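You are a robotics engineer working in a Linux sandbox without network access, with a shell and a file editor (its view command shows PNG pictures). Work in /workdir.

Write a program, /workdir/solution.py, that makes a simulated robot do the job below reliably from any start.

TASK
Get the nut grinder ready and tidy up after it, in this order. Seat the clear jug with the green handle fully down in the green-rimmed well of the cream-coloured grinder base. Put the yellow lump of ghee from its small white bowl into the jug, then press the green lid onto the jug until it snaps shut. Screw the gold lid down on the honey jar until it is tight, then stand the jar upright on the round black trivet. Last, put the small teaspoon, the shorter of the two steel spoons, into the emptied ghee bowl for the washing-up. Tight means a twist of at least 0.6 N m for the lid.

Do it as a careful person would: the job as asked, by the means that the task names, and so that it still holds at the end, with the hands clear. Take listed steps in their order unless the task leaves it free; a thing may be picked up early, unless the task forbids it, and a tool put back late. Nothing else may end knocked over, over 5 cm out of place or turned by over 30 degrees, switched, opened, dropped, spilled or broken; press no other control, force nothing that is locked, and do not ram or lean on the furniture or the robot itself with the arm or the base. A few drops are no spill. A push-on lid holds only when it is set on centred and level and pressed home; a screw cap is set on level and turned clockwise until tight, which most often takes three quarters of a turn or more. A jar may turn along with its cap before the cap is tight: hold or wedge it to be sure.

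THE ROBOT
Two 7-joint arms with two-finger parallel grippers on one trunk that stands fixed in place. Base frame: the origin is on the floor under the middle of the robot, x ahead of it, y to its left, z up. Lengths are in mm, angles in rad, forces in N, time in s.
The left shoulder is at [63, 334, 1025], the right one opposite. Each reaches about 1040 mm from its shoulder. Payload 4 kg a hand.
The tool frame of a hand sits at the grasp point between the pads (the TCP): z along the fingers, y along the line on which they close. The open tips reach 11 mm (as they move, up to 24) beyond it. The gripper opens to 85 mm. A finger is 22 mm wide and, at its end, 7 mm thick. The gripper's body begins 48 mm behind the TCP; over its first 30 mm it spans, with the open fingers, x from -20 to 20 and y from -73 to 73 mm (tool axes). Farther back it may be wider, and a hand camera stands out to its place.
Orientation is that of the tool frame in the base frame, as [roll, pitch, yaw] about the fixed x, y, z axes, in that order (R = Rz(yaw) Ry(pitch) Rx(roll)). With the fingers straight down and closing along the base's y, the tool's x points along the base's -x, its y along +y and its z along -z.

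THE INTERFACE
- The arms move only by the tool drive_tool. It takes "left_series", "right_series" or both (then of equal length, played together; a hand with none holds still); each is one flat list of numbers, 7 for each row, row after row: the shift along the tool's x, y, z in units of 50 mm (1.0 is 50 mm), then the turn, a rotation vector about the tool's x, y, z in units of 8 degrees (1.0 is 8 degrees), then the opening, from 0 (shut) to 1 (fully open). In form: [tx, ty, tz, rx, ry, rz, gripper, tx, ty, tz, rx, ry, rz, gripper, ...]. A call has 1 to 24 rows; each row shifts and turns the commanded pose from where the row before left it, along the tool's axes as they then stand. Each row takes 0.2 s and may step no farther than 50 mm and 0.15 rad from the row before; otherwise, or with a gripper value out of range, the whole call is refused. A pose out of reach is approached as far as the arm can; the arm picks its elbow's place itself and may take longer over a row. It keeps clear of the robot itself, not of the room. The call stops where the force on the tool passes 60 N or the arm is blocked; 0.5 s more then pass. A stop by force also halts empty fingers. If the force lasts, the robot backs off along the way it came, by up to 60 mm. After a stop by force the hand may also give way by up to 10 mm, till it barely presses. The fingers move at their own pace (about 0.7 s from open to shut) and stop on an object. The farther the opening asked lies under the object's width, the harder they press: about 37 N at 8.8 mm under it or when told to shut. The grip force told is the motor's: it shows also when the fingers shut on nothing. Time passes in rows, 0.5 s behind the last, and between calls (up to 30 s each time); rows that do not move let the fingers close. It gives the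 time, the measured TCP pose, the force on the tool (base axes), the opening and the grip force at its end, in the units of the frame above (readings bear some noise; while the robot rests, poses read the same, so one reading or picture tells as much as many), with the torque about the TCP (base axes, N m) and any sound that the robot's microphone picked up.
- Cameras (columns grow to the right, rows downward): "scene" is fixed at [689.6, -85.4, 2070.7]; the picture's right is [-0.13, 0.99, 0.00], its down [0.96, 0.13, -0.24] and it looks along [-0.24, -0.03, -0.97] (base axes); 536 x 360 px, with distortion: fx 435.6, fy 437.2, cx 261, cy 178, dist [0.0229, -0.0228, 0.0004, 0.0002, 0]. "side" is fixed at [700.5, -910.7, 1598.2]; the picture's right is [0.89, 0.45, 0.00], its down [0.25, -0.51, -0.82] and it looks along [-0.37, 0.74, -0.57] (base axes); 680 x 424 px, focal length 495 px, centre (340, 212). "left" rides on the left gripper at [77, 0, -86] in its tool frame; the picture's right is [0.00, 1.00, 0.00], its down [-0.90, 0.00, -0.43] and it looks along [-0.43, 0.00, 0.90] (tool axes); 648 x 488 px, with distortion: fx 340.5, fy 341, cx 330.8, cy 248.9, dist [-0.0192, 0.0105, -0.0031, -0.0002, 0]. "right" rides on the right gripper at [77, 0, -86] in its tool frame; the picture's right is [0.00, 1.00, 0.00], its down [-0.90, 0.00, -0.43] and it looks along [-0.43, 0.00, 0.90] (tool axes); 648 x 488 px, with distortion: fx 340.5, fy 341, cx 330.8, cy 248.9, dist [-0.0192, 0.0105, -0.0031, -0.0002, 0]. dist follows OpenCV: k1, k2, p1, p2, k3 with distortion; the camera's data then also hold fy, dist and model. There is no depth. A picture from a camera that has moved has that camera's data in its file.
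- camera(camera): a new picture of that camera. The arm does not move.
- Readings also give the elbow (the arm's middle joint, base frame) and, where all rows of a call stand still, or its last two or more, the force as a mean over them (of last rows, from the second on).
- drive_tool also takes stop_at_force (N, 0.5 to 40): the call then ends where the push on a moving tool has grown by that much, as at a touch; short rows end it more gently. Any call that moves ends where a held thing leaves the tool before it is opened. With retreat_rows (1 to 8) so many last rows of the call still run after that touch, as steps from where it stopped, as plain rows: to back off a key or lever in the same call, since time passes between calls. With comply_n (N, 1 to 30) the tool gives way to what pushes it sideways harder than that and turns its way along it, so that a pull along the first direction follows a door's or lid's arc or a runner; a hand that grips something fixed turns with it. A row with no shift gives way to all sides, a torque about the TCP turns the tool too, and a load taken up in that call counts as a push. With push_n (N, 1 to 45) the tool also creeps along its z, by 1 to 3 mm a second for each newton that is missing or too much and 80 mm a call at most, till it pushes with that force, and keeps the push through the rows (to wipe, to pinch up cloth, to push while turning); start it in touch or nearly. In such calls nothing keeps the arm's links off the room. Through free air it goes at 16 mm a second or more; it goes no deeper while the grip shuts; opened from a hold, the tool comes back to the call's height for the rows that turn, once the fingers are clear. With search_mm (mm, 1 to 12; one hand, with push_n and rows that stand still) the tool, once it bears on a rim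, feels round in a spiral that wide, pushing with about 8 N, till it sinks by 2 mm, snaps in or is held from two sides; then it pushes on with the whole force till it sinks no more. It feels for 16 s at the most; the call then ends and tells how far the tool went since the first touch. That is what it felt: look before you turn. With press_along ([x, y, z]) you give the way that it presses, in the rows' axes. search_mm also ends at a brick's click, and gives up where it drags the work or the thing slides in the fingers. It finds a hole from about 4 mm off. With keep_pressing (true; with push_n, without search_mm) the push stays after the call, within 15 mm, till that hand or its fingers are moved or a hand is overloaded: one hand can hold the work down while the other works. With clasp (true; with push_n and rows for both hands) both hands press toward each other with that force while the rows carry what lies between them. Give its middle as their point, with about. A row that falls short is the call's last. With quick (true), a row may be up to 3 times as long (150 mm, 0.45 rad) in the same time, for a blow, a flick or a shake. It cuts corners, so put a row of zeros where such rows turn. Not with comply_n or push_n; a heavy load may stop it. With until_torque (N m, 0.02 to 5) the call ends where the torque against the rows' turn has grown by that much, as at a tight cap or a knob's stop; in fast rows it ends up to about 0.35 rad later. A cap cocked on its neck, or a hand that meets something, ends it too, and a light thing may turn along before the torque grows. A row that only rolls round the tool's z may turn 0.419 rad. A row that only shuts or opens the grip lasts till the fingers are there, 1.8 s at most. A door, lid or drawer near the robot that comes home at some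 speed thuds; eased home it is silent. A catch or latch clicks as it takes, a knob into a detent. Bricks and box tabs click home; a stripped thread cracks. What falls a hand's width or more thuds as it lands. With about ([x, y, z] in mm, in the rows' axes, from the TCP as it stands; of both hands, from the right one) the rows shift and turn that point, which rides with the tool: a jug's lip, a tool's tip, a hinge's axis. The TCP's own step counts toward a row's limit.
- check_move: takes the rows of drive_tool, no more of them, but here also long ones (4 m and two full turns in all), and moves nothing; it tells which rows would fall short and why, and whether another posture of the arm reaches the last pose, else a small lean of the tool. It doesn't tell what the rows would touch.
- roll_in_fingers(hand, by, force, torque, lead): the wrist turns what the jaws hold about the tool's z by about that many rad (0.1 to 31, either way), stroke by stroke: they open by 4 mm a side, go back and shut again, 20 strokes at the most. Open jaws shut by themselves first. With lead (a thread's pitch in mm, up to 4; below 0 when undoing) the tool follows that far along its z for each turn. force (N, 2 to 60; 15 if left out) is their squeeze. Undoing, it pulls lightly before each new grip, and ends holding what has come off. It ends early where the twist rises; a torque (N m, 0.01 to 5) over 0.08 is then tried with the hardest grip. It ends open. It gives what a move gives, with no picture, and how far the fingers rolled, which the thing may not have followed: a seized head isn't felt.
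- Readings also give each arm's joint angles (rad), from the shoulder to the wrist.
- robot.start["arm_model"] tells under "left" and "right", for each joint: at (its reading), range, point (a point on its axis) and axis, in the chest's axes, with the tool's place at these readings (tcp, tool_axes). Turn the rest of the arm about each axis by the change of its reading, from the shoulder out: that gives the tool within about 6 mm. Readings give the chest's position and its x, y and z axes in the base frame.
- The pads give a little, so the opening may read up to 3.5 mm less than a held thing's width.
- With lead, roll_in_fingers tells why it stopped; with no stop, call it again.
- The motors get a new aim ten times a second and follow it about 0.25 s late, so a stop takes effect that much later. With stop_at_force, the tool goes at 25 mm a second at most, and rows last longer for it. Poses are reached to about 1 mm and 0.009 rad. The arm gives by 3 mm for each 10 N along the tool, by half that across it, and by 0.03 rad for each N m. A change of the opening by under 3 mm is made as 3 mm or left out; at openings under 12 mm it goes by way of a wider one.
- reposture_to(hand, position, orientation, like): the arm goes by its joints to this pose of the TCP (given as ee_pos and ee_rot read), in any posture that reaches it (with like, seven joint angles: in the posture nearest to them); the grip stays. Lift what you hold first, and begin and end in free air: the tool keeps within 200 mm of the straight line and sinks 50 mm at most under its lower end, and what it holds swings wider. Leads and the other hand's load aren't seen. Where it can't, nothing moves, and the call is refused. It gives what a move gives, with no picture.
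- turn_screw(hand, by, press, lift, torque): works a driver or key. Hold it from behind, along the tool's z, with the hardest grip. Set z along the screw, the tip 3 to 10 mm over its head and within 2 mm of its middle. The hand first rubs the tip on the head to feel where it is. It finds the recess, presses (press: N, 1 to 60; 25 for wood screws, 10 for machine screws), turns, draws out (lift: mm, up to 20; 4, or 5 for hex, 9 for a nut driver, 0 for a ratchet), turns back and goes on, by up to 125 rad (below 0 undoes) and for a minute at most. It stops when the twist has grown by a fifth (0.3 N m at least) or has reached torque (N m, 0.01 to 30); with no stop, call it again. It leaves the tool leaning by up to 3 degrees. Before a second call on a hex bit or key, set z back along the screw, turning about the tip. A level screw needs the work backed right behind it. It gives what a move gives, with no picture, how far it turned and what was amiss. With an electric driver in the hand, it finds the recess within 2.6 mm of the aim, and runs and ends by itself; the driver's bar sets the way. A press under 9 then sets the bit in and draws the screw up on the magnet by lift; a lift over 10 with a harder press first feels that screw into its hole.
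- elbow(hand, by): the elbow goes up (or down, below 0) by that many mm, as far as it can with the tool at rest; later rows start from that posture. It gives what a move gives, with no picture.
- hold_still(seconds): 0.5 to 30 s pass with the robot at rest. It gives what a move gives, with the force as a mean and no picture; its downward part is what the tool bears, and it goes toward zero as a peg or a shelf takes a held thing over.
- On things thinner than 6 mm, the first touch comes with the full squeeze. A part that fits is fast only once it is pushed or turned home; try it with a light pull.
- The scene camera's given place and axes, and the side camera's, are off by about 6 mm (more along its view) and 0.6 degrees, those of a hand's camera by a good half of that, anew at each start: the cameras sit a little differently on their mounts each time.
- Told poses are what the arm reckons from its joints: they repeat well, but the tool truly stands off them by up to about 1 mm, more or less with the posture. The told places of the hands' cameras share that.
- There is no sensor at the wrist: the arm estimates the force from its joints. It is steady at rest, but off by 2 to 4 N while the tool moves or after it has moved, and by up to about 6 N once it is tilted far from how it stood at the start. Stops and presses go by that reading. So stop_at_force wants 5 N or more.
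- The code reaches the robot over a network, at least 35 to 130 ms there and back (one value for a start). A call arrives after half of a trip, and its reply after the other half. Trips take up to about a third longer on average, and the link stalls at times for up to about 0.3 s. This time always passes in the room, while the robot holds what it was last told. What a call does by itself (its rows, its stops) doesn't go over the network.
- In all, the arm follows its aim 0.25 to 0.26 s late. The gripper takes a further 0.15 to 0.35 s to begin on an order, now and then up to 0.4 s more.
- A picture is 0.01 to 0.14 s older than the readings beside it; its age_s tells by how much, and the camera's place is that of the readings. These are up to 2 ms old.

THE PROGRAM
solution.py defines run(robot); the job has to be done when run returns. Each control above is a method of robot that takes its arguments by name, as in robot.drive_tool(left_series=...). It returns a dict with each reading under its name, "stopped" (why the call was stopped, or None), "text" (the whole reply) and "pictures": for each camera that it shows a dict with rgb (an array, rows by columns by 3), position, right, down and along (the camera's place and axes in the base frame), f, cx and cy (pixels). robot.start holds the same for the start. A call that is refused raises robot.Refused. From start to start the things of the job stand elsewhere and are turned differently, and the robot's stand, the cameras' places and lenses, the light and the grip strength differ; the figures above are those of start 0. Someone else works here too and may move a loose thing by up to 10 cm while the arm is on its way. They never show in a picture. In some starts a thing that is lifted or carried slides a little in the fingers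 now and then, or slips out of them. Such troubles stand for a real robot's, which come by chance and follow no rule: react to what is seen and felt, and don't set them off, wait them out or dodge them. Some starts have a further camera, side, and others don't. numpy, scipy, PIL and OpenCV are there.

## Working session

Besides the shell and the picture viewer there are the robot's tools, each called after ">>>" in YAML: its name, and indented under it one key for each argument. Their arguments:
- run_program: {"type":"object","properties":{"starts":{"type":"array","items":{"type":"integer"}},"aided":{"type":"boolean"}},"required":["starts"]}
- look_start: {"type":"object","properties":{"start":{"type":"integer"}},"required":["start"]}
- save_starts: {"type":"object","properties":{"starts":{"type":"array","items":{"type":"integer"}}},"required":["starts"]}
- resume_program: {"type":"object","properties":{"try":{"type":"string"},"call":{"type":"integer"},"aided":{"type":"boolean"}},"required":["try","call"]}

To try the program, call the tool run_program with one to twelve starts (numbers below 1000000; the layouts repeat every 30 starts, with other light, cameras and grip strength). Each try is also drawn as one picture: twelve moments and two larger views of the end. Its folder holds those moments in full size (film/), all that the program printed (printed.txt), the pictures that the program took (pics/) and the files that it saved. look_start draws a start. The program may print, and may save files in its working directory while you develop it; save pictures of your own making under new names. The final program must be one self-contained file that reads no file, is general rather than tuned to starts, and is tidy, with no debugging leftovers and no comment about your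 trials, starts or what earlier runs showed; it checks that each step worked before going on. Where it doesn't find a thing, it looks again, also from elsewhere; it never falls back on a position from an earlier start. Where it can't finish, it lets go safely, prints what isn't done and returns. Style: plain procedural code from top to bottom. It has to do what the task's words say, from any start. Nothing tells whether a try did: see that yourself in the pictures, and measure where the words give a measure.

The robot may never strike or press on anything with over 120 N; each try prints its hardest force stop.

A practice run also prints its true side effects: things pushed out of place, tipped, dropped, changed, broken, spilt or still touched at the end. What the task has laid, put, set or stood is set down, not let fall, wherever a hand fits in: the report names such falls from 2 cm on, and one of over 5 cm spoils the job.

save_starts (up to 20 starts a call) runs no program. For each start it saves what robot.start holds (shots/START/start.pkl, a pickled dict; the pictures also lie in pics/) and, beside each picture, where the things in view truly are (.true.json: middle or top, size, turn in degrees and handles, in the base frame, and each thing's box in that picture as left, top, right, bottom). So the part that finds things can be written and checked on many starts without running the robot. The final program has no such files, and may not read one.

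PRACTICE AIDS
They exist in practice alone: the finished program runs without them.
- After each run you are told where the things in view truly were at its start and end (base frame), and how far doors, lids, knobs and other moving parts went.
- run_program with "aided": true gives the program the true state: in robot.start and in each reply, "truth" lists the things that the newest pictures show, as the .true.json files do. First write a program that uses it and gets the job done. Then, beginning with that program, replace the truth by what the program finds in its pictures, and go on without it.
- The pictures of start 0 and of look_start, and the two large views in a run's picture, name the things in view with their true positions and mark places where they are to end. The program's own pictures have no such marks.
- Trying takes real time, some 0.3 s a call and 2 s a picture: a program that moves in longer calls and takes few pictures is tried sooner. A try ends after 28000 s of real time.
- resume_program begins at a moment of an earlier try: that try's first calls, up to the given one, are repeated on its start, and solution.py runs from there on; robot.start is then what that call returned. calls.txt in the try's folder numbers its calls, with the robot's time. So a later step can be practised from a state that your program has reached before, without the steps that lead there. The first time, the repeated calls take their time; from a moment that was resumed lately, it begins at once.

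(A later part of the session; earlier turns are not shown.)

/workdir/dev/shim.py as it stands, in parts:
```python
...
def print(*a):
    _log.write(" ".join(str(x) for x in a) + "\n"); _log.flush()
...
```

```bash
cd /workdir; sed -n 700,1343p dev/final.py
```

```text
        S["opening"][hand] = 85
    move(hand, at(xy, EYE) - R @ CAMERA, R)
    return take_view(hand)


def look(hand, xy, spin=0.0, lean=None):
    """A view from straight above a place, or from as near to that as the arm reaches."""
    out = outward(hand, xy)
    if lean is None:
        lean = np.clip((norm(xy - SHOULDER[hand][:2]) - 240) / 7, 0, 12 if hand in S["taken"] else 20)
    for back in range(0, 300, 3):
        eye, R = xy - back * unit(out), orient(out + spin, (lean + back / 6) * unit(out))
        if reaches(hand, at(eye, EYE) - R @ CAMERA, R):
            break
    return view_from(hand, eye, R)


def survey():
    """Looks over the whole counter with both hands. The first time, it also finds their cameras' errors."""
    S["survey"] = []
    for hand, side in (("right", -1), ("left", 1)):
        park(OTHER[hand])
        views = [look(hand, np.array([x, side * y]), side * spin, lean) for x, y, spin, lean in
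                 [(480, 420, 0, 15), (640, 290, 0, 20), (540, 210, 75, 12),
                  (540, 30, 0, 30), (420, 60, 0, 15), (430, 230, -75, 12)]]
        if hand not in S["camera"]:
            centre = np.array([520.0, side * 200.0])
            gain = find_gain(views, centre)
            views = [{**view, "gain": gain, "layers": {}} for view in views]
            S["camera"][hand] = (find_seat(views, centre), gain)
        S["survey"] += [{**reseated(view, S["camera"][hand][0]), "layers": {}} for view in views]


def likely_places(hand, name):
    """Where the latest survey shows a thing. Bowls are alike, so the ghee's is sought only near its last place."""
    region = (S["place"]["bowl"], 110) if name == "bowl" else COUNTER
    views = [{**view, "layers": {}} for view in S["survey"]]
    places = []
    for fit in ranked_fits(views, "jar" if name == "honey" else name, *region, 10):
        if norm(fit["xy"] - SHOULDER[hand][:2]) < FAR and all(norm(fit["xy"] - xy) > 70 for xy in places):
            places.append(fit["xy"])
    return places[:4]


def follow(hand, name, xy):
    """The fit of a thing at or near a place as seen from straight above, with the views of it; or None."""
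    sure = THINGS[name]["sure"]
    for _ in range(3):
        views = [look(hand, xy)]
        fit = best_fit(views, name, xy, 110)
        gap, xy = norm(fit["xy"] - xy), fit["xy"]
        if gap < 15 or norm(xy - SHOULDER[hand][:2]) > FAR:
            break
    score = fit["score"] if gap < 15 else 0
    if score > 0.6 * sure and (score < sure or fit["foot"] > 0):
        # A second view, from a little aside, gets round a glare and tells for sure how high the thing stands.
        shift(hand, at(-70 * unit(outward(hand, xy)), 0))
        views.append(take_view(hand))
        fit = best_fit(views, name, xy, 15)
        score = max(score, refine(views[1:], fit, 3)["score"])
    if score < sure:
        return None
    S["place"][name] = fit["xy"]
    return {**fit, "views": views}


def locate(hand, name):
    """The fit of a thing, for which the whole counter is looked over again if it is not where it last was."""
    for again in (False, True):
        if again:
            survey()
        park(OTHER[hand])
        for xy in [S["place"][name]] if name in S["place"] and not again else likely_places(hand, name):
            fit = follow(hand, name, xy)
            if fit:
                return fit
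    raise Setback(f"the {name} is not to be seen")


def confirm(hand, fit):
    """Makes sure that a thing is still where it was found."""
    least, offset = THINGS[fit["name"]]["close"]
    now = refine([take_view(hand)], fit, 7)
    if now["score"] < least or norm(now["xy"] - fit["xy"]) > offset:
        raise Setback(f"the {fit['name']} is no longer where it was")


def watch(hand, name, heading):
    """The place of a thing over which the other hand stands, checked by a slanted look along heading."""
    xy = S["place"][name]
    view = view_from(hand, xy - 190 * unit(heading), orient(heading, 35 * unit(heading)))
    if refine([view], {"name": name, "xy": xy, "foot": 0, "turn": 0}, 4)["score"] < 0.6 * THINGS[name]["sure"]:
        fit = best_fit([view], name, xy, 110)
        if fit["score"] > 0.7 * THINGS[name]["sure"]:
            S["place"][name] = fit["xy"]
    return S["place"][name]


# ------------------------------------------------------------------------------------------------------- handling

def clearance(p, R, opening):
    """How far the hand keeps from the tall things that are known."""
    parts = [(x, side * y, z) for side in (1, -1) for x, y, z in
             [(11, opening / 2 + 13, 10), (-11, opening / 2 + 13, 10), (20, opening / 2 + 34, -40),
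              (-20, opening / 2 + 34, -40), (-55, 16, -83), (96, 14, -84), (82, 45, -137)]]
    body = 46 * unit(np.arange(0, 360, 45))
    points = p + np.concatenate([parts, at(body, -80), at(body, -170)]) @ R.T
    return min(np.maximum(norm(points[:, :2] - xy, axis=1) - radius, points[:, 2] - TABLE - top).min()
               for xy, radius, top in S["tall"].values())


def best_grasp(options, opening):
    """Of options (cost, p, R, ...), the cheapest that keeps clear of tall things and has not been barred before."""
    costs = []
    for cost, p, R, *_ in options:
        barred = sum(norm(p - q) < 25 and norm(turn_between(R, Q)) < 0.3 for q, Q in S["barred"])
        costs.append(cost + 20 * max(0, 12 - clearance(p, R, opening)) + 200 * barred)
    return options[int(np.argmin(costs))][1:]


def upright_grasp(hand, p, opening):
    """The tool's axes for taking a round thing at p from above."""
    options = [(abs(spin), p, within_reach(hand, p + 55 * UP, orient(outward(hand, p) + spin)))
               for spin in range(-135, 136, 15)]
    return best_grasp(options, opening)[1]


def reach_down(hand, fit, p, R, opening, slack):
    """Lowers the open fingers round a thing. They may touch down up to slack before the pose."""
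    S["opening"][hand] = opening
    if not travel(hand, p + 55 * UP, R):
        raise Setback(f"something is in the way of the {hand} hand")
    confirm(hand, fit)
    if move(hand, p, step=5, touch=6):
        if pose(hand)[0][2] > p[2] + slack:
            S["barred"].append((p, R))
            raise Setback(f"something bars the way to the {fit['name']}")
        shift(hand, UP)
    confirm(hand, fit)


def remember_grasp(hand, carry):
    """Notes how to put back what the hand is about to take: the pose, the opening and the height to carry it at."""
    S["taken"][hand] = (*S["aim"][hand], S["opening"][hand], carry)


def take(hand, fit, width, carry=HIGH):
    """Shuts the fingers on a thing of a known width. Gives the middle of its foot and its axes in the tool's frame."""
    remember_grasp(hand, carry)
    grip(hand, 0)
    if not width[0] < S[hand + "_grip_width"] < width[1]:
        raise Setback(f"the fingers missed the {fit['name']}")
    p, R = pose(hand)
    return R.T @ (at(fit["xy"], TABLE + fit["foot"]) - p), R.T


def release(hand, opening):
    S["taken"].pop(hand, None)
    grip(hand, opening)


def withdraw(hand):
    """Backs the hand out along its fingers, having let go of what it is not meant to carry."""
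    if hand not in S["taken"] and S[hand + "_finger_force"] > 1:
        grip(hand, min(S[hand + "_grip_width"] + 12, 85))
    p, R = S["aim"][hand]
    if p[2] < HIGH - 30:
        p = p - 60 * R[:, 2]
        move(hand, p, within_reach(hand, p, R), step=20)


def levelled(R, axes):
    """The tool's axes turned the least way that makes a held thing stand upright."""
    up = R @ axes[:, 2]
    return rotvec(np.cross(up, UP)) @ R


def lower_into(hand, held, grasp, xy, floor, rim, hop, touch, feel=False):
    """Sets a held thing's foot down at the height floor. If it lands on the rim, it tries by hops to each side.

    Before each try, held tells from a picture how the thing sits in the fingers. With feel, the hand also feels
    round on the rim for the way in. Gives the place at which the thing came to stand.
    """
    for offset in [(0, 0), *hop * unit(np.arange(0, 360, 60)), *2 * hop * unit(np.arange(15, 360, 45))]:
        foot, axes = held(take_view(hand), *grasp)
        if foot[2] < grasp[0][2] - 15:
            raise Setback("it has slid so far up that the fingertips are in its way")
        R = levelled(S["aim"][hand][1], axes)
        p = at(xy + offset, TABLE + floor) - R @ foot
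        move(hand, p + (rim + 8) * UP, R, step=10)
        if not move(hand, p - 12 * UP, step=2, touch=touch):
            raise Setback("there is nothing underneath to set it on")
        if feel and pose(hand)[0][2] > p[2] + 0.55 * rim:
            drive(hand, [[0] * 7], push_n=5, search_mm=4)
            S["aim"][hand] = (pose(hand)[0], R)
        if pose(hand)[0][2] < p[2] + 0.55 * rim:
            return (pose(hand)[0] + R @ foot)[:2]
        move(hand, p + (rim + 8) * UP, step=10)
        resync(hand)
    raise Setback("it does not go in")


def put_back(hand):
    """Sets down what a hand holds where it was taken from."""
    if hand in S["taken"] and S[hand + "_finger_force"] > 1 and S[hand + "_grip_width"] > 1.2:
        p, R, opening, carry = S["taken"][hand]
        if norm(pose(hand)[0] - p) > 4 and travel(hand, p + 20 * UP, R, carry, step=20):
            move(hand, p - 20 * UP, step=2, touch=5)
        grip(hand, opening)
    S["taken"].pop(hand, None)


def recover():
    """Empties the hands and takes them out of the way. The right one first makes room if the left is at the jar."""
    actions = [(withdraw, "right"), (park, "right")] if is_sideways("left") else []
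    for action, hand in actions + [(action, hand) for hand in SHOULDER for action in (put_back, withdraw, park)]:
        try:
            action(hand)
        except (Setback, S["robot"].Refused) as trouble:
            print(f"While clearing the {hand} hand: {trouble}")


# ------------------------------------------------------------------------------------------------------ the steps

def note_seated(jug):
    S["tall"]["jug"] = (jug["xy"], 68, 212)
    S["tall"]["handle"] = (jug["xy"] + 84 * unit(jug["turn"]), 18, 175)


def seat_jug():
    """Pinches the jug's wall and lowers it into the well, with its handle toward the robot."""
    if "well" not in S["place"]:
        locate("right", "well")
    jug = locate("right", "jug")
    if jug["foot"] == IN_WELL and norm(jug["xy"] - S["place"]["well"]) < 6:
        note_seated(jug)
        return True
    if jug["foot"] == 0:
        locate("right", "well")
    well = S["place"]["well"]
    S["tall"]["grinder"] = (well, 78, 90)
    options = []
    for spot in jug["turn"] + np.arange(60, 301, 15):
        p = at(jug["xy"] + 60 * unit(spot), TABLE + jug["foot"] + 98)
        for heading in (spot + 90, spot - 90):
            for swing in np.array([165, 180, 195]) - jug["turn"]:
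                before, after = wrap(heading - outward("right", p)), wrap(heading + swing - outward("right", well))
                cost = max(abs(before), abs(after)) + 0.2 * abs(before - after)
                options.append((cost, p, orient(heading, -3 * unit(spot)), swing))
    p, R, swing = best_grasp(options, 32)
    reach_down("right", jug, p, R, 32, slack=2)
    carry = TABLE + 218
    grasp = take("right", jug, (1.5, 6), carry)
    rise("right", min(p[2] + 25, carry), step=10)
    rise("right", carry, step=20)
    R = about_z(swing) @ R
    move("right", at(well - (R @ grasp[0])[:2], carry), R, step=25, turn=6)
    lower_into("right", held_jug, grasp, well, IN_WELL, rim=14, hop=3, touch=7)
    release("right", 25)
    withdraw("right")
    S["place"]["jug"] = well
    return False


def carry_ghee(p, R, step, touch=None):
    """Moves with the ghee, closing the fingers further whenever it yields to them."""
    while True:
        try:
            return move("left", p, R, step, touch=touch)
        except Slipped:
            grip("left", max(S["opening"]["left"] - 4, 12))
            if S["left_finger_force"] < 1:
                raise


def add_ghee():
    """Takes the ghee with a light grip, and lets it go as deep in the jug as the hand fits."""
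    jug = locate("left", "jug")
    if area_of(jug["views"], "yellow", jug["xy"], 58, IN_WELL + 30) > 50:
        return True
    ghee = locate("left", "ghee")
    in_bowl = best_fit(ghee["views"], "bowl", ghee["xy"], 35)["score"] > 0.9
    opening = 58 if in_bowl else 72
    p = at(ghee["xy"], TABLE + 30)
    reach_down("left", ghee, p, upright_grasp("left", p, opening), opening, slack=45)
    S["place"].setdefault("bowl", ghee["xy"])
    remember_grasp("left", TABLE + 240)
    p, R = S["aim"]["left"]
    for width in np.arange(opening - 3.5, 14, -3.3):
        grip("left", width)
        if 49 < width < 56:
            p = p - 2 * UP
            try:
                move("left", p, R)
            except Slipped:
                pass
        if width < 40 and S["left_finger_force"] > 4.5:
            break
    else:
        raise Setback("the fingers missed the ghee")
    carry_ghee(p + 45 * UP, R, 10)
    carry_ghee(at(p, TABLE + 240), within_reach("left", at(p, TABLE + 240), R), 25)
    out = outward("left", jug["xy"])
    p = at(jug["xy"], TABLE + 240)
    carry_ghee(p, within_reach("left", p, orient(out, 12 * unit(out))), 25)
    confirm("left", jug)
    p = at(p, TABLE + 188)
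    R = within_reach("left", p, orient(out))
    carry_ghee(p, R, 15)
    carry_ghee(p - 33 * UP, R, 5, touch=5)
    release("left", 50)
    grip("left", 35)
    rise("left", step=20)
    return False


def close_jug():
    """Sets the green lid on the jug, level and centred, and presses until it snaps."""
    lid = locate("right", "green lid")
    on_jug = lid["foot"] >= ON_JUG and norm(lid["xy"] - S["place"]["jug"]) < 3
    if on_jug and "snap" in S["heard"]:
        return True
    if lid["foot"] == 0:
        note_seated(locate("right", "jug"))
    jug = S["place"]["jug"]
    # With the fingertips down on the lid, its round knob cannot roll between the pads.
    p = at(lid["xy"], TABLE + lid["foot"] + 29)
    R = upright_grasp("right", p, 44)
    reach_down("right", lid, p, R, 44, slack=14)
    carry = TABLE + 245
    grasp = take("right", lid, (28, 37), carry)
    S["heard"] = ""
    if not (on_jug and lid["foot"] == ON_JUG):
        rise("right", min(p[2] + 30, carry), step=10)
        R = about_z(outward("right", jug) - outward("right", p)) @ R
        rise("right", carry, step=25)
        move("right", at(jug - (R @ grasp[0])[:2], carry), R, step=25)
        lower_into("right", held_green_lid, grasp, jug, ON_JUG + 1, rim=8, hop=1.2, touch=10)
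    del S["taken"]["right"]
    S["place"]["green lid"] = jug
    for _ in range(18):
        if "snap" in S["heard"] or S["right_force"][2] > 36:
            break
        shift("right", -2 * UP)
    move("right", at(S["aim"]["right"][0], pose("right")[0][2]))
    release("right", 50)
    withdraw("right")
    return False


def reach_for_jar(name):
    """Brings the open left hand round the jar from the side, while the right camera watches its honey or its lid."""
    xy = locate("right", name)["xy"]
    park("right")
    S["opening"]["left"] = 85
    turn_sideways()
    R = from_side(side_heading(xy))
    move("left", at(xy, HIGH - 25) - 80 * R[:, 2], R, step=25)
    jar = follow("right", name, xy)
    if jar is None or norm(jar["xy"] - xy) > 5:
        raise Setback("the jar is no longer where it was")
    p = at(jar["xy"], TABLE + 47 + (ON_TRIVET if jar["foot"] > ON_JAR else 0))
    for gap, lift in ((80, 90), (80, 0), (40, 0), (0, 0)):
        if move("left", p - gap * R[:, 2] + lift * UP, step=5, touch=9):
            raise Setback("something bars the way to the jar")
        confirm("right", jar)
    return jar


def take_jar(name):
    for _ in range(4):
        try:
            jar = reach_for_jar(name)
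        except Setback as trouble:
            print(f"Setback while reaching for the jar: {trouble}")
            park("right")
            withdraw("left")
        else:
            return jar, take("left", jar, (64, 72), JAR_CARRY)
    raise Setback("the jar cannot be taken")


def move_jar(p, R, **options):
    """Moves with the jar. If it slides down through the fingers it has come to stand, and is let go at once."""
    try:
        touched = move("left", p, R, **options)
        if S["left_grip_width"] > 64 and S["left_finger_force"] > 10:
            return touched
    except Slipped:
        pass
    release("left", 85)
    raise Setback("the jar slid out of the fingers")


def carry_jar(xy, lid=None):
    """Lifts the jar a little and takes it over a place, in short stages so that it is not dragged if it slips.

    Given how its lid sat in the fingers, it also sees how far the jar has sunk in them, and lifts it the more.
    """
    p, R = S["aim"]["left"]
    heading = heading_and_lean(R)[0]
    swing = min(side_heading(xy) - heading, 0)
    count = 1 + int(max(norm(xy - p[:2]) / 25, -swing / 8))
    for share in np.arange(count + 1) / count:
        sunk = 0 if lid is None else (R @ (lid[0] - held_gold_lid(take_view("left"), *lid)[0]))[2]
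        R = from_side(heading + share * swing)
        move_jar(at(p[:2] + share * (xy - p[:2]), JAR_CARRY + np.clip(sunk, 0, 25)), R, step=9, turn=4)


def set_jar_down(foot):
    p, R = S["aim"]["left"]
    p = at(p, TABLE + foot + 47)
    if not move_jar(p - 22 * UP, R, step=2, touch=6) or pose("left")[0][2] > p[2] + 30:
        raise Setback("the jar does not come to stand where it should")


def let_jar_go():
    release("left", 85)
    withdraw("left")
    park("left")


def twist():
    """The twist between the two hands, in N m."""
    return (S["right_moment"][2] - S["left_moment"][2]) / 2


def turn_lid(xy, start, end, most):
    """Turns the gold lid in strokes from heading start to end, by most degrees or until tight. Tells whether tight."""
    way = np.sign(start - end)
    slack = twist()
    tight = False
    while most > 0 and not tight:
        heading, p = start, at(xy, TABLE + 102)
        move("right", p + 2 * UP, orient(heading))
        grip("right", 0)
        if not 55 < S["right_grip_width"] < 62 or S["left_grip_width"] < 64:
            grip("right", 68)
            raise Setback("the fingers missed the gold lid")
        move("right", p)
        while way * (heading - end) > 0.5 and most > 0 and not tight:
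            by = min(abs(heading - end), 8 if twist() - slack < 0.3 else 2)
            heading, most, p = heading - way * by, most - by, p - way * by / 100 * UP
            move("right", p, orient(heading))
            S["screwed"] = max(S["screwed"] + way * by, 0)
            tight = way > 0 and twist() - slack > TIGHT
        grip("right", 68)
    return tight


def close_jar():
    """Sets the gold lid on the jar and screws it tight, with the left hand holding the jar."""
    trivet = locate("left", "trivet")["xy"]
    lid = locate("right", "gold lid")
    capped = lid["foot"] >= ON_JAR
    if not capped:
        S["tall"]["jar"] = (locate("right", "honey")["xy"], 37, 100)
        p = at(lid["xy"], TABLE + lid["foot"] + 21)
        R = upright_grasp("right", p, 76)
        reach_down("right", lid, p, R, 76, slack=3)
        grasp = take("right", lid, (55, 62))
        shift("right", 25 * UP, step=10)
    jar, _ = take_jar("gold lid" if capped else "honey")

    # Both hands need room, away from the grinder and within the right arm's reach.
    well = S["place"]["well"]
    if norm(jar["xy"] - well) < 225 or norm(jar["xy"] - SHOULDER["right"][:2]) > 630 or jar["foot"] > ON_JAR:
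        spot = well + 235 * unit(angle(trivet - well))
        carry_jar(spot)
        move_jar(at(spot, JAR_CARRY), from_side(side_heading(spot)), turn=4)
        set_jar_down(0)
        jar = {**jar, "xy": spot, "foot": min(jar["foot"], ON_JAR)}
        # The jar may have sunk in the fingers, which would leave them in the right hand's way. So it is taken anew.
        release("left", 85)
        move("left", at(spot, TABLE + 47), step=5, touch=9)
        take("left", jar, (64, 72), JAR_CARRY)
    jar = refine([look("right", jar["xy"])], jar, 14)
    if jar["score"] < THINGS[jar["name"]]["close"][0]:
        raise Setback("the jar is not in the left hand")
    xy = S["place"]["honey"] = jar["xy"]

    facing = heading_and_lean(S["aim"]["left"][1])[0]
    start, end = facing + 35, max(facing - 35, outward("right", xy) - 168)
    middle = orient((start + end) / 2)
    if capped:
        S["opening"]["right"] = 68
    p = at(xy - [0, 30], HIGH)
    move("right", p, within_reach("right", p, middle), step=25)
    move("right", at(xy, TABLE + 150), orient(start), step=25)
    if not capped:
        xy = lower_into("right", held_gold_lid, grasp, xy, ON_JAR + 2, rim=7, hop=1.2, touch=5, feel=True)
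        S["screwed"], S["place"]["gold lid"] = 0, xy
        release("right", 68)
        resync("right")
        confirm("right", {**lid, "xy": xy, "foot": ON_JAR + 2})
    tight = turn_lid(xy, start, end, 720)
    cocked = tight and S["screwed"] < 120
    if cocked:
        turn_lid(xy, end, start, S["screwed"] + 45)
    move("right", at(xy, TABLE + 145), middle, step=15)
    if cocked or not tight:
        raise Setback("the gold lid did not take its thread")
    park("right")
    let_jar_go()
    return True


def stand_jar():
    """Stands the jar in the middle of the trivet."""
    lid = locate("left", "gold lid")
    trivet = locate("left", "trivet")["xy"]
    if lid["foot"] == ON_JAR + ON_TRIVET and norm(lid["xy"] - trivet) < 35:
        S["tall"]["jar"] = (lid["xy"], 37, 120)
        return True
    if lid["foot"] < ON_JAR:
        raise Setback("the gold lid is off the jar")
    _, grasp = take_jar("gold lid")
    park("right")
    carry_jar(trivet, grasp)
    trivet = watch("right", "trivet", outward("right", trivet))
    park("right")
    carry_jar(trivet, grasp)
    set_jar_down(ON_TRIVET)
    S["place"]["gold lid"] = trivet
    let_jar_go()
    return False


def over_bowl(bowl, tip):
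    """The pose at which the held teaspoon's tip is at the bottom of the bowl, with its handle raised."""
    out = outward("right", bowl)
    for lean in range(35, 70):
        R = orient(out, lean * unit(out))
        p = at(bowl - 6 * unit(out), TABLE + 12) - R @ tip
        if reaches("right", p + 20 * UP, R):
            break
    return p, R


def fingertips_at(spot, heading, cost):
    """Options for the right hand's pose with its fingertips at a spot, upright or leaning to any side."""
    options = []
    for lean in [np.zeros(2), *12 * unit(np.arange(0, 360, 45)), *24 * unit(np.arange(0, 360, 45))]:
        R = within_reach("right", spot + 80 * UP, orient(heading, lean))
        options.append((cost + 3 * norm(lean), spot - 23 * R[:, 2], R))
    return options


def way_clear(views, spoon):
    """How far to its left the teaspoon has to go to leave room for a finger on each side of its neck."""
    cells = grid(np.zeros(2), (72, 80), 1.5)
    points = at(spoon["xy"] + cells @ unit(spoon["turn"] + np.array([0, 90])), TABLE + 15)
    bare = np.any([sample(view, "white", points) + sample(view, "green", points) < 0.5 for view in views], 0)
    x, y = np.moveaxis(cells, -1, 0)
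    width = np.interp(x, *SPOON.T)
    things = cv2.morphologyEx(np.uint8(~bare & (abs(y) > width + 4)), cv2.MORPH_OPEN, np.ones((3, 3))) > 0
    needed = np.where(abs(x - 5) < 15, 30, width)
    spare = {by: np.min((abs(y) - by * np.sign(y) - needed)[things], initial=8) for by in range(-40, 41, 5)}
    return 0 if spare[0] > 0 else max(spare, key=lambda by: spare[by] - 0.1 * abs(by))


def slide_spoon(spoon, by):
    """Sets the shut fingertips in the teaspoon's head and draws it sideways over the counter."""
    head = at(spoon["xy"] + 46 * unit(spoon["turn"]), TABLE + 6)
    p, R = best_grasp(fingertips_at(head, spoon["turn"] + 90, 0) + fingertips_at(head, spoon["turn"] - 90, 0), 0)
    S["opening"]["right"] = 58
    if not travel("right", p + 55 * UP, R):
        raise Setback("something is in the way of the right hand")
    confirm("right", spoon)
    grip("right", 0)
    if not move("right", p - 10 * UP, step=3, touch=5) or pose("right")[0][2] > p[2] + 8:
        S["barred"].append((p, R))
        raise Setback("the fingertips did not get into the teaspoon's head")
    aside = S["aim"]["right"][0] + at(by * unit(spoon["turn"] + 90), 0)
    drive("right", rows_to("right", aside, R, 3, 8), push_n=6)
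    S["aim"]["right"] = pose("right")
    shift("right", 30 * UP, step=10)


def clear_spoon():
    """Takes the teaspoon by its neck and lays it in the bowl, head first."""
    bowl = locate("left", "bowl")
    if area_of(bowl["views"], "streaked", bowl["xy"], 45, 25) > 150:
        return True
    spoon = locate("right", "teaspoon")
    along = unit(spoon["turn"])
    by = way_clear(spoon["views"], spoon)
    if by:
        # A glare looks like a thing in the way, but does not stay put in a second view.
        by = way_clear([*spoon["views"], look("right", spoon["xy"] - 100 * along)], spoon)
    if by:
        slide_spoon(spoon, by)
        return False
    options = [option for far, cost in ((5, 0), (-25, 60))
               for option in fingertips_at(at(spoon["xy"] + far * along, TABLE + 2.5), spoon["turn"] + 180, cost)]
    reach_down("right", spoon, *best_grasp(options, 28), 28, slack=8)
    foot, axes = take("right", spoon, (1.5, 14))
    tip = foot + axes @ at(57 * along, 9.5)
    shift("right", 30 * UP, step=10)
    p, R = over_bowl(bowl["xy"], tip)
    before = at(p[:2] - 80 * unit(outward("right", p)), HIGH)
    rise("right", step=30)
    move("right", before, within_reach("right", before, R), step=30)
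    move("right", p + 70 * UP, within_reach("right", p + 70 * UP, R), step=20)
    p, R = over_bowl(watch("left", "bowl", -60), tip)
    move("right", p + 70 * UP, within_reach("right", p + 70 * UP, R), step=20)
    move("right", p + 20 * UP, R, step=10)
    if not move("right", p - 25 * UP, step=2, touch=5):
        raise Setback("the teaspoon did not meet the bowl")
    release("right", 25)
    withdraw("right")
    return False


STEPS = [(seat_jug, "seat the jug in the grinder's well"),
         (add_ghee, "put the ghee into the jug"),
         (close_jug, "press the green lid onto the jug"),
         (close_jar, "screw the gold lid tight on the honey jar"),
         (stand_jar, "stand the jar on the trivet"),
         (clear_spoon, "put the teaspoon into the ghee bowl")]


def run(robot):
    S.clear()
    S.update(robot=robot, heard="", camera={}, place={}, tall={}, taken={}, barred=[], screwed=0)
    note(robot.start)
    S["aim"] = {hand: pose(hand) for hand in SHOULDER}
    S["opening"] = {hand: 85 for hand in SHOULDER}
    for number, (step, task) in enumerate(STEPS):
        for _ in range(10):
            try:
                if len(S["camera"]) < 2 or len(S["survey"]) < 12:
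                    survey()
                if step():
                    break
            except (Setback, robot.Refused) as trouble:
                print(f"Setback while trying to {task}: {trouble}")
                recover()
        else:
            recover()
            print("Not done: " + "; ".join(task for _, task in STEPS[number:]))
            return
    recover()
    print("All done.")
```

```bash
cd /workdir; sed -n 285,420p runs/056_start5031/calls.txt | tr '\n' ';'; ls runs/056_start5031/pics | grep png | tr '\n' ' ' | cut -c900-2500
```

```text
285 516.9 s drive_tool;286 517.0 s camera;287 518.2 s drive_tool;288 518.3 s camera;289 519.6 s drive_tool;290 519.7 s camera;291 520.9 s drive_tool;292 521.0 s camera;293 522.3 s drive_tool;294 522.4 s camera;295 523.7 s drive_tool;296 523.7 s camera;297 525.0 s drive_tool;298 525.1 s camera;299 526.4 s drive_tool;300 526.5 s camera;301 527.7 s drive_tool;302 527.8 s camera;303 529.1 s drive_tool;304 529.3 s camera;305 530.6 s drive_tool;306 535.3 s drive_tool;307 535.4 s camera;308 540.3 s drive_tool;309 540.4 s camera;310 541.2 s drive_tool;311 541.3 s camera;312 542.2 s drive_tool;313 545.8 s drive_tool;314 547.1 s drive_tool;315 548.5 s drive_tool;316 550.2 s drive_tool;317 553.4 s drive_tool;318 558.2 s drive_tool;319 566.1 s reposture_to;320 567.3 s drive_tool;321 567.4 s camera;322 568.7 s drive_tool;323 568.8 s camera;324 570.9 s drive_tool;325 571.0 s camera;326 573.2 s drive_tool;327 573.3 s camera;328 575.2 s drive_tool;329 599.6 s drive_tool;330 599.7 s camera;331 607.2 s drive_tool;332 615.1 s drive_tool;333 615.2 s camera;334 618.5 s drive_tool;335 618.6 s camera;336 620.0 s drive_tool;337 621.4 s drive_tool;338 623.0 s drive_tool;339 624.2 s drive_tool;340 625.4 s drive_tool;341 628.3 s drive_tool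;342 630.0 s drive_tool;343 630.1 s camera;344 632.2 s drive_tool;345 634.7 s drive_tool;346 634.8 s camera;347 638.5 s drive_tool;348 638.6 s camera;349 642.2 s drive_tool;350 642.3 s camera;351 647.0 s drive_tool;352 654.8 s drive_tool;353 654.9 s camera;354 657.0 s drive_tool;355 661.6 s drive_tool;356 663.0 s drive_tool;357 664.2 s drive_tool;358 666.0 s drive_tool;359 666.8 s drive_tool;360 670.4 s drive_tool;361 672.0 s drive_tool;362 672.0 s camera;363 674.7 s drive_tool;364 677.6 s drive_tool;365 677.7 s camera;366 682.4 s drive_tool;367 682.5 s camera;368 687.2 s drive_tool;369 695.1 s drive_tool;370 695.1 s camera;371 697.1 s drive_tool;372 701.7 s drive_tool;373 702.7 s drive_tool;374 704.1 s drive_tool;375 706.4 s drive_tool;376 707.2 s drive_tool;377 710.8 s drive_tool;378 713.2 s drive_tool;379 713.3 s camera;380 715.1 s drive_tool;381 718.1 s drive_tool;382 718.2 s camera;383 722.7 s drive_tool;384 722.8 s camera;385 727.6 s drive_tool;386 735.4 s drive_tool;387 735.5 s camera;388 737.6 s drive_tool;389 742.4 s drive_tool;390 743.4 s drive_tool;391 744.6 s drive_tool;392 746.4 s drive_tool;393 749.8 s drive_tool;394 751.4 s drive_tool;395 751.5 s camera;396 753.4 s drive_tool;397 755.6 s drive_tool;398 756.4 s drive_tool;399 756.5 s camera;400 761.6 s drive_tool;401 769.6 s drive_tool;402 769.7 s camera;403 773.0 s drive_tool;404 773.1 s camera;405 774.8 s drive_tool;406 776.0 s drive_tool;407 777.8 s drive_tool;408 779.0 s drive_tool;409 780.2 s drive_tool;410 783.2 s drive_tool;411 784.8 s drive_tool;412 784.9 s camera;413 786.9 s drive_tool;414 789.9 s drive_tool;415 790.0 s camera;416 793.9 s drive_tool;417 794.0 s camera;418 798.4 s drive_tool;419 798.5 s camera;420 802.7 s drive_tool;png 321_left.png 323_left.png 326_left.png 328_left.png 330_left.png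 332_left.png 334_left.png 336_left.png 338_left.png 340_left.png 342_left.png 344_left.png 346_left.png 349_right.png 351_left.png 353_left.png 364_left.png 366_left.png 368_left.png 370_left.png 374_right.png 378_right.png 380_right.png 388_left.png 391_right.png 393_right.png 396_right.png 399_right.png 408_left.png 412_right.png 414_right.png 417_right.png 426_left.png 430_right.png 432_right.png 435_right.png 443_left.png 448_right.png 451_right.png 453_right.png 461_left.png 464_right.png 467_right.png 469_right.png 471_right.png 473_right.png 475_right.png 477_right.png 479_right.png 481_right.png 484_left.png 486_left.png 488_left.png 490_left.png 492_left.png 494_left.png 498_right.png 500_right.png 502_right.png 504_right.png 507_right.png 509_right.png 511_right.png 513_right.png 515_right.png 517_right.png 520_left.png 523_right.png 525_right.png 527_right.png 529_right.png 532_right.png 534_right.png 536_right.png 538_right.png 540_right.png 543_left.png 545_left.png 547_left.png 549_left.png 551_left.png 553_left.png 557_right.png 559_right.png 561_right.png 565_right.png 567_right.png 569_right.png 571_right.png 573_right.png 576_left.png 579_right.png 581_right.png 584_right.png 586_right.png 588_right.png 590_right.png 592_right.png 594_right.png 596_right.png 599_left.png 601_left.png 603_left.png 605_left.png 607_left.png 609_left.png 613_right.png 615_right.png 617_right.png 620_right.png 622_right.png 624_right.png 626_right.png 628_right.png 630_right.png 632_right.png 635_left.png 638_
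```

```bash
cd /workdir; python3 - <<'E'
import cv2, numpy as np
d='runs/056_start5031/pics/'
names=['374_right','378_right','380_right','391_right','393_right','396_right','399_right','412_right','414_right','417_right','430_right','432_right','435_right','448_right','451_right','453_right','464_right','467_right','469_right','471_right']
ims=[]
for n in names:
    im=cv2.imread(d+n+'.png'); im=cv2.resize(im,(400,301)); cv2.putText(im,n,(5,20),0,0.6,(0,255,255),2); ims.append(im)
rows=[np.hstack(ims[i:i+5]) for i in range(0,20,5)]
cv2.imwrite('/tmp/m.png',np.vstack(rows))
E
```

```text
(no output)
```

View /tmp/m.png

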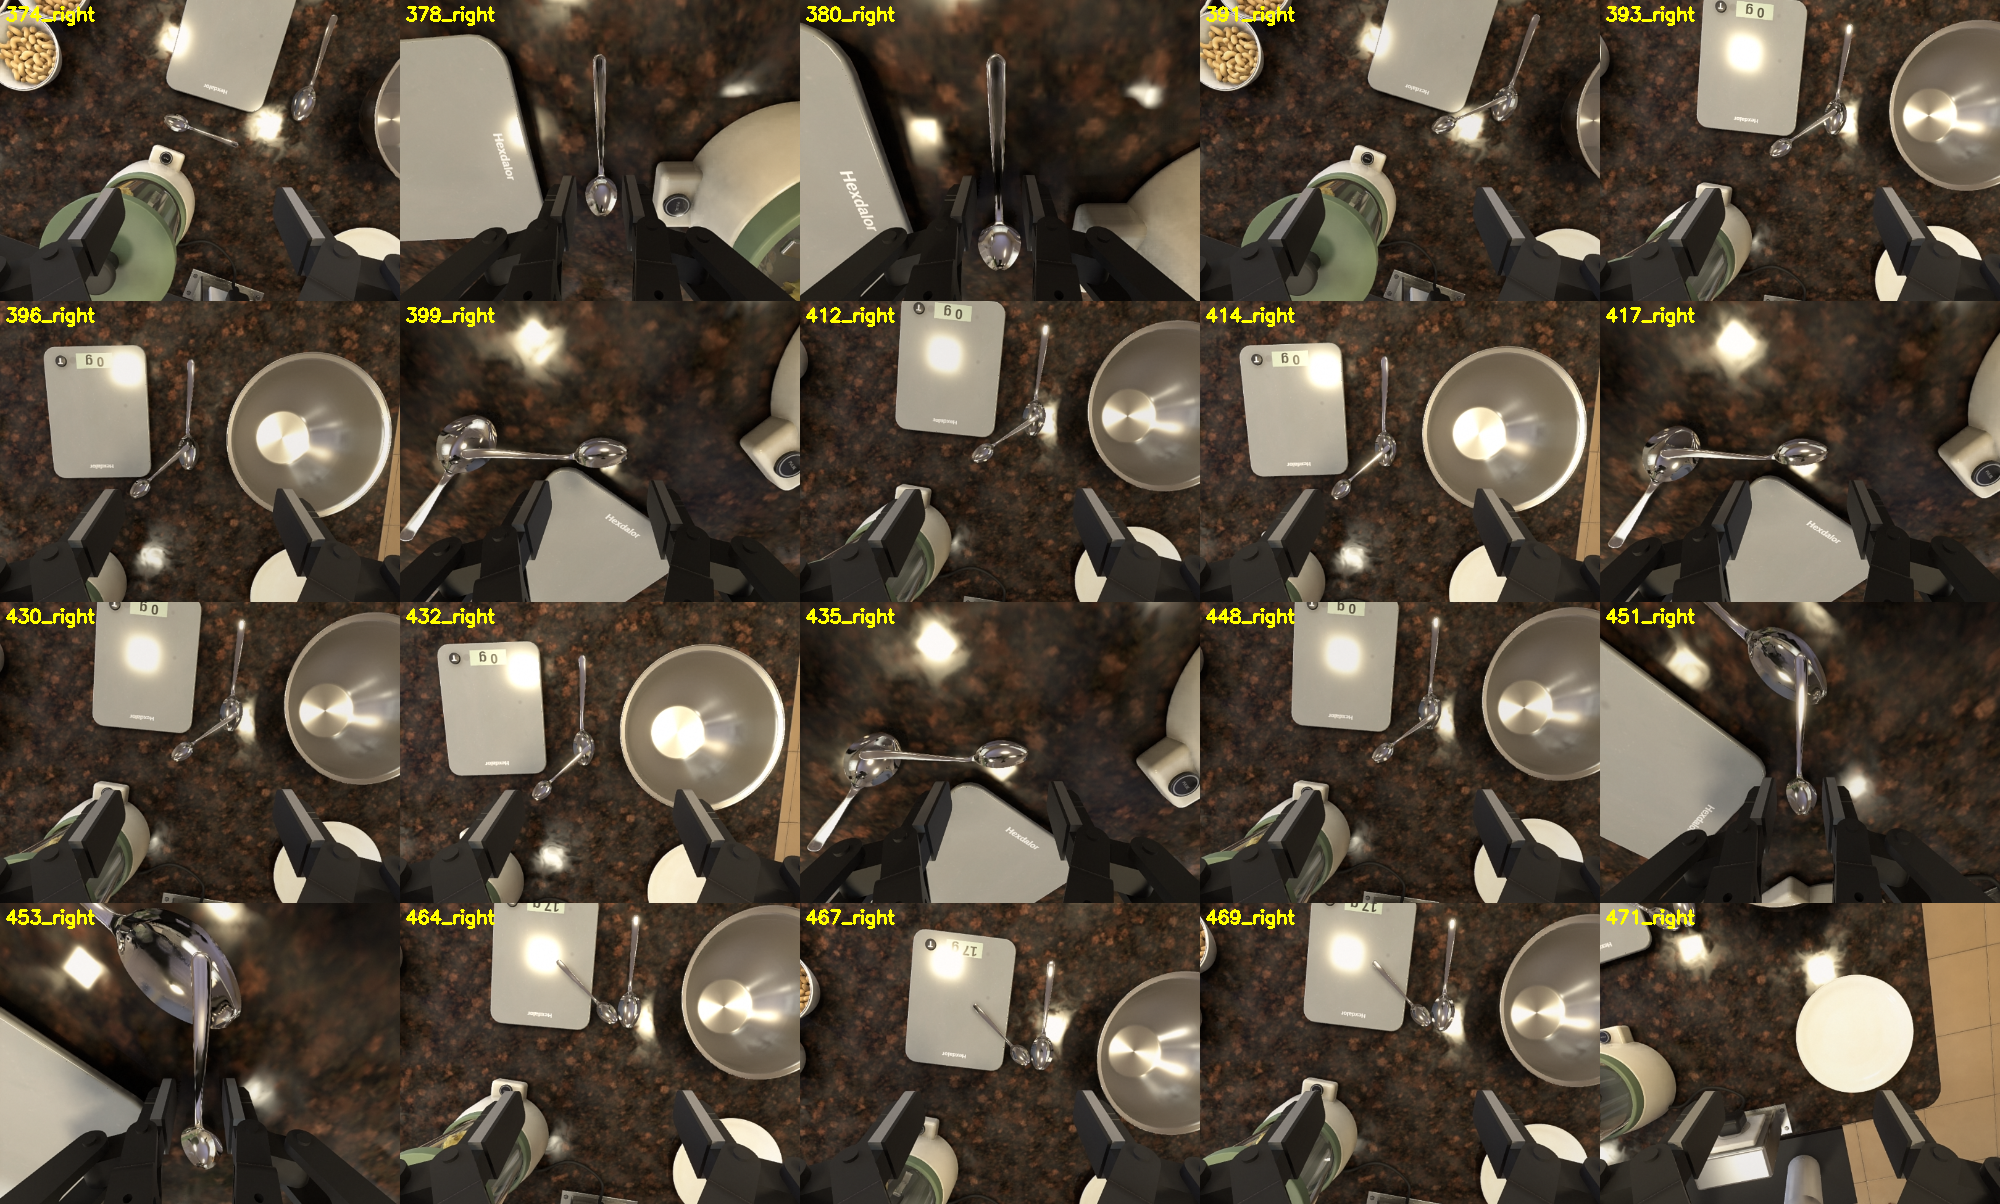

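```bash
cd /workdir; grep -H "left the tool" runs/*/printed.txt | cut -c1-200; sed -n 305,366p dev/final.py; cat dev/tail_spoon.py; cat dev/shim.py
```

```text
runs/046_start5010/printed.txt:Setback while trying to put the teaspoon into the ghee bowl: stopped in row 1 (right hand): the held thing left the tool; the commanded pose is now the measured one
runs/047_start5026/printed.txt:Setback while trying to put the ghee into the jug: stopped in row 2 (left hand): the held thing left the tool; the commanded pose is now the measured one
runs/047_start5028/printed.txt:Setback while trying to put the teaspoon into the ghee bowl: stopped in row 3 (right hand): the held thing left the tool; the commanded pose is now the measured one
runs/056_start5031/printed.txt:Setback while trying to put the teaspoon into the ghee bowl: stopped in row 6 (right hand): the held thing left the tool; the commanded pose is now the measured one
runs/056_start5031/printed.txt:Setback while trying to put the teaspoon into the ghee bowl: stopped in row 6 (right hand): the held thing left the tool; the commanded pose is now the measured one
runs/056_start5036/printed.txt:Setback while trying to put the ghee into the jug: stopped in row 2 (left hand): the held thing left the tool; the commanded pose is now the measured one
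runs/056_start5037/printed.txt:Setback while trying to put the ghee into the jug: stopped in row 1 (left hand): the held thing left the tool; the commanded pose is now the measured one
def gather(field, kernels):
    """Mean of a field under its kernels. Its last layer counts the views; what is little seen counts little."""
    sums = [cv2.filter2D(field[..., k], -1, kernel.astype(np.float32), borderType=cv2.BORDER_CONSTANT)
            for k, kernel in enumerate(kernels)]
    return sum(sums[:-1]) / np.maximum(sums[-1], 0.35 * sums[-1] + 0.45 * kernels[-1].sum())


def round_score(views, name, cells, step, foot):
    """How well a round thing fits the views, for each cell as its middle."""
    rings = THINGS[name]["rings"]
    score = 0
    for height in sorted({h for h, _ in rings}):
        radii = [r for h, r in rings if h == height]
        offset = grid(np.zeros(2), max(radii) + 2 * step, step)
        band = sum(np.maximum(1 - abs(norm(offset, axis=-1) - r) / step, 0) for r in radii)
        twice = 2 * np.arctan2(offset[..., 1], offset[..., 0])
        field = edge_field(views, at(cells, TABLE + foot + height), step)
        score += gather(field, [band * np.cos(twice), band * np.sin(twice), band]) * len(radii) / len(rings)
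    for height, inner, outer, colour, weight in THINGS[name]["patches"]:
        radius = norm(grid(np.zeros(2), outer, step), axis=-1)
        band = (radius >= inner) & (radius <= outer)
        score += weight * gather(colour_field(views, at(cells, TABLE + foot + height), colour), [band, band])
    return score


def handle_of(views, centre, radius, height, colour):
    """Direction of a handle that stands out beyond a radius round a place, and how plainly it shows."""
    points = at(centre + unit(np.arange(360))[:, None] * (radius + np.arange(0, 24, 2))[:, None], TABLE + height)
    coloured, seen = colour_field(views, points, colour).sum(1).T
    bar = sum(np.roll(coloured / np.maximum(seen, 6), k) for k in range(-3, 4)) / 7
    score = bar - np.maximum(np.roll(bar, 12), np.roll(bar, -12))
    return float(score.argmax()), score.max()


def spoon_kernels(turn, step, size):
    """Kernels for a spoon with its head along turn: three for its outline, and two for its contrast."""
    outline = size * np.concatenate([SPOON, SPOON[-2:0:-1] * [1, -1]]) @ np.array([unit(turn), unit(turn + 90)])
    n = int(80 * size / step)
    body = cv2.fillPoly(np.zeros((6 * n + 3, 6 * n + 3), np.uint8),
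                        [np.round(3 * outline[:, ::-1] / step + 3 * n + 1).astype(np.int32)], 1)
    depth = cv2.distanceTransform(body, cv2.DIST_L2, 5) - cv2.distanceTransform(1 - body, cv2.DIST_L2, 5)
    depth = blur(depth, 2)[1::3, 1::3] * step / 3
    twice = 2 * np.arctan2(*np.gradient(depth)[::-1])
    edge = np.maximum(1 - abs(depth) / step, 0)
    inside, beside = (part / part.sum() for part in (depth > 0.5, abs(depth + 6) < 2.5))
    lone_edge = edge - 0.7 * edge.sum() * beside
    return [lone_edge * np.cos(twice), lone_edge * np.sin(twice), edge], [inside - beside, inside]


def spoon_score(views, cells, step, turns, size=1.0):
    """How well a spoon fits the views, for each cell as its middle, and with which of the turns."""
    points = at(cells, TABLE + 11 * size)
    edges, steel = edge_field(views, points, step), colour_field(views, points, "steel")
    best, best_turn = np.full(cells.shape[:2], -9.0), np.zeros(cells.shape[:2])
    for turn in turns:
        outline, contrast = spoon_kernels(turn, step, size)
        score = gather(edges, outline) + 0.6 * gather(steel, contrast)
        best_turn[score > best] = turn
        best = np.maximum(best, score)
    return best, best_turn



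# ---- resumed at the spoon
def _only():
    if "bowl" not in S["place"]:
        S["place"]["bowl"] = np.array(BOWL, float)
        S["tall"]["grinder"] = (np.array(WELL, float), 78, 90)
        note_seated({"xy": np.array(WELL, float), "turn": 165})
        S["tall"]["jar"] = (np.array(JAR, float), 37, 120)
    print("===== clear_spoon")
    return clear_spoon()
STEPS = [(_only, "spoon")]
_way_clear = way_clear
def way_clear(views, spoon):
    x = _way_clear(views, spoon); print("  WAY", len(views), x); return x
BOWL, WELL, JAR = (536, 333), (430, -140), (342, 316)


# ---- development shim
import pickle
_log = open("log.txt", "w")
def print(*a):
    _log.write(" ".join(str(x) for x in a) + "\n"); _log.flush()
np.set_printoptions(suppress=True, precision=1, linewidth=200)
T = {}; D = {"n": 0, "t": 0}
TN = {'well':'grinder well','green lid':'grinder lid','gold lid':'lid','trivet':'trivet','jar':'honey jar','honey':'honey jar','jug':'grinder jug','bowl':'ghee bowl','ghee':'ghee lump','teaspoon':'teaspoon'}
def _tru(name):
    t = T.get(TN[name])
    if not t: return np.full(3, np.nan)
    c = np.array(t.get("centre", t.get("top")), float)
    if name == "jug": c[:2] -= 21.6 * unit(t["yaw"])
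    return c
_note = note
def note(r):
    for t in r.get("truth") or []: T[t["name"]] = t
    D["t"] = r.get("time"); D["r"] = r
    return _note(r)
_drive = drive
def drive(hand, rows, **o):
    r = _drive(hand, rows, **o)
    extra = [l[:110] for l in r["text"].split("\n") if not l.startswith(("left_", "right_", "time", "chest", "left joints", "right joints", "truth", "head"))]
    print(f"{r['time']} {hand[0]} n{len(rows)} {r[hand+'_ee_pos']} F{r[hand+'_force']} w{r[hand+'_grip_width']} f{r[hand+'_finger_force']} tw{twist():.2f} J{np.round(r[hand+'_joint angles'],1).tolist()} {extra or ''}")
    return r
_take_view = take_view
def take_view(hand):
    import sys
    v = _take_view(hand)
    f = sys._getframe(1); names = []
    while f and len(names) < 5: names.append(f.f_code.co_name); f = f.f_back
    tag = next((n for n in names if n in ("survey", "follow", "confirm", "watch")), names[0] if names[0] not in ("view_from",) else "look")
    pic = dict(D["r"]["pictures"][hand]); pic.update(pose=pose(hand), hand=hand, width=S[hand + "_grip_width"], truth=dict(T), seat=S["camera"].get(hand, [None])[0])
    D["n"] += 1
    pickle.dump(pic, open(f"{D['n']:03d}_{tag}.pkl", "wb"))
    return v
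def _show(kind, f):
    print(f"  FIT {kind} #{D['n']} {f['name']} {f['xy']} foot {f['foot']} turn {f['turn']:.0f} score {f['score']:.2f} err {f['xy'] - _tru(f['name'])[:2]}")
_best_fit, _refine = best_fit, refine
def best_fit(views, *a):
    D["in"] = True; f = _best_fit(views, *a); D["in"] = False
    _show("survey" if len(views) > 1 else "look", f); return f
_likely = likely_places
def likely_places(hand, name):
    D["in"] = True; P = _likely(hand, name); D["in"] = False
    print(f"  PLACES {name} err", [round(float(norm(p - _tru(name)[:2]))) if T else p for p in P]); return P
def refine(*a):
    f = _refine(*a)
    if not D.get("in"): _show("close", f)
    return f
def _held(fn, name):
    def g(view, foot, axes):
        f, a = fn(view, foot, axes)
        p, R = view["tool"]; t = T.get(TN[name]) or {"size": [0, 0, 0], "tilt": None}
        print(f"  HELD {name} slid {f - foot} turned {np.degrees(turn_between(axes, a))} err {p + R @ (f + a[:, 2] * t['size'][2] / 2) - _tru(name)} tilt {t['tilt']}")
        return f, a
    return g
held_jug, held_green_lid, held_gold_lid = _held(held_jug, "jug"), _held(held_green_lid, "green lid"), _held(held_gold_lid, "gold lid")
_area_of = area_of
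def area_of(*a):
    x = _area_of(*a); print(f"  AREA {a[1]} {x:.0f}"); return x
_take_posture = take_posture
def take_posture(hand, *a, **k):
    _take_posture(hand, *a, **k); print("  POSTURE", hand, S[hand + "_joint angles"])
def _step(fn):
    def g():
        print("=====", fn.__name__); return fn()
    return g
STEPS = [(_step(f), t) for f, t in STEPS]
```

```bash
cd /workdir; sed -i 's/^BOWL, WELL, JAR = .*/BOWL, WELL, JAR = (535, 385), (430, -90), (329, 434)/' dev/tail_spoon.py
cat > /tmp/t.py <<'E'
import numpy as np
def run(robot):
    print(robot.start["text"][:1500])
    for t in robot.start.get("truth", []):
        if "spoon" in t["name"]: print(t)
    r = robot.camera(camera="right")
    for t in r.get("truth", []):
        if "spoon" in t["name"]: print(t)
E
cp /tmp/t.py solution.py
```

```text
(no output)
```

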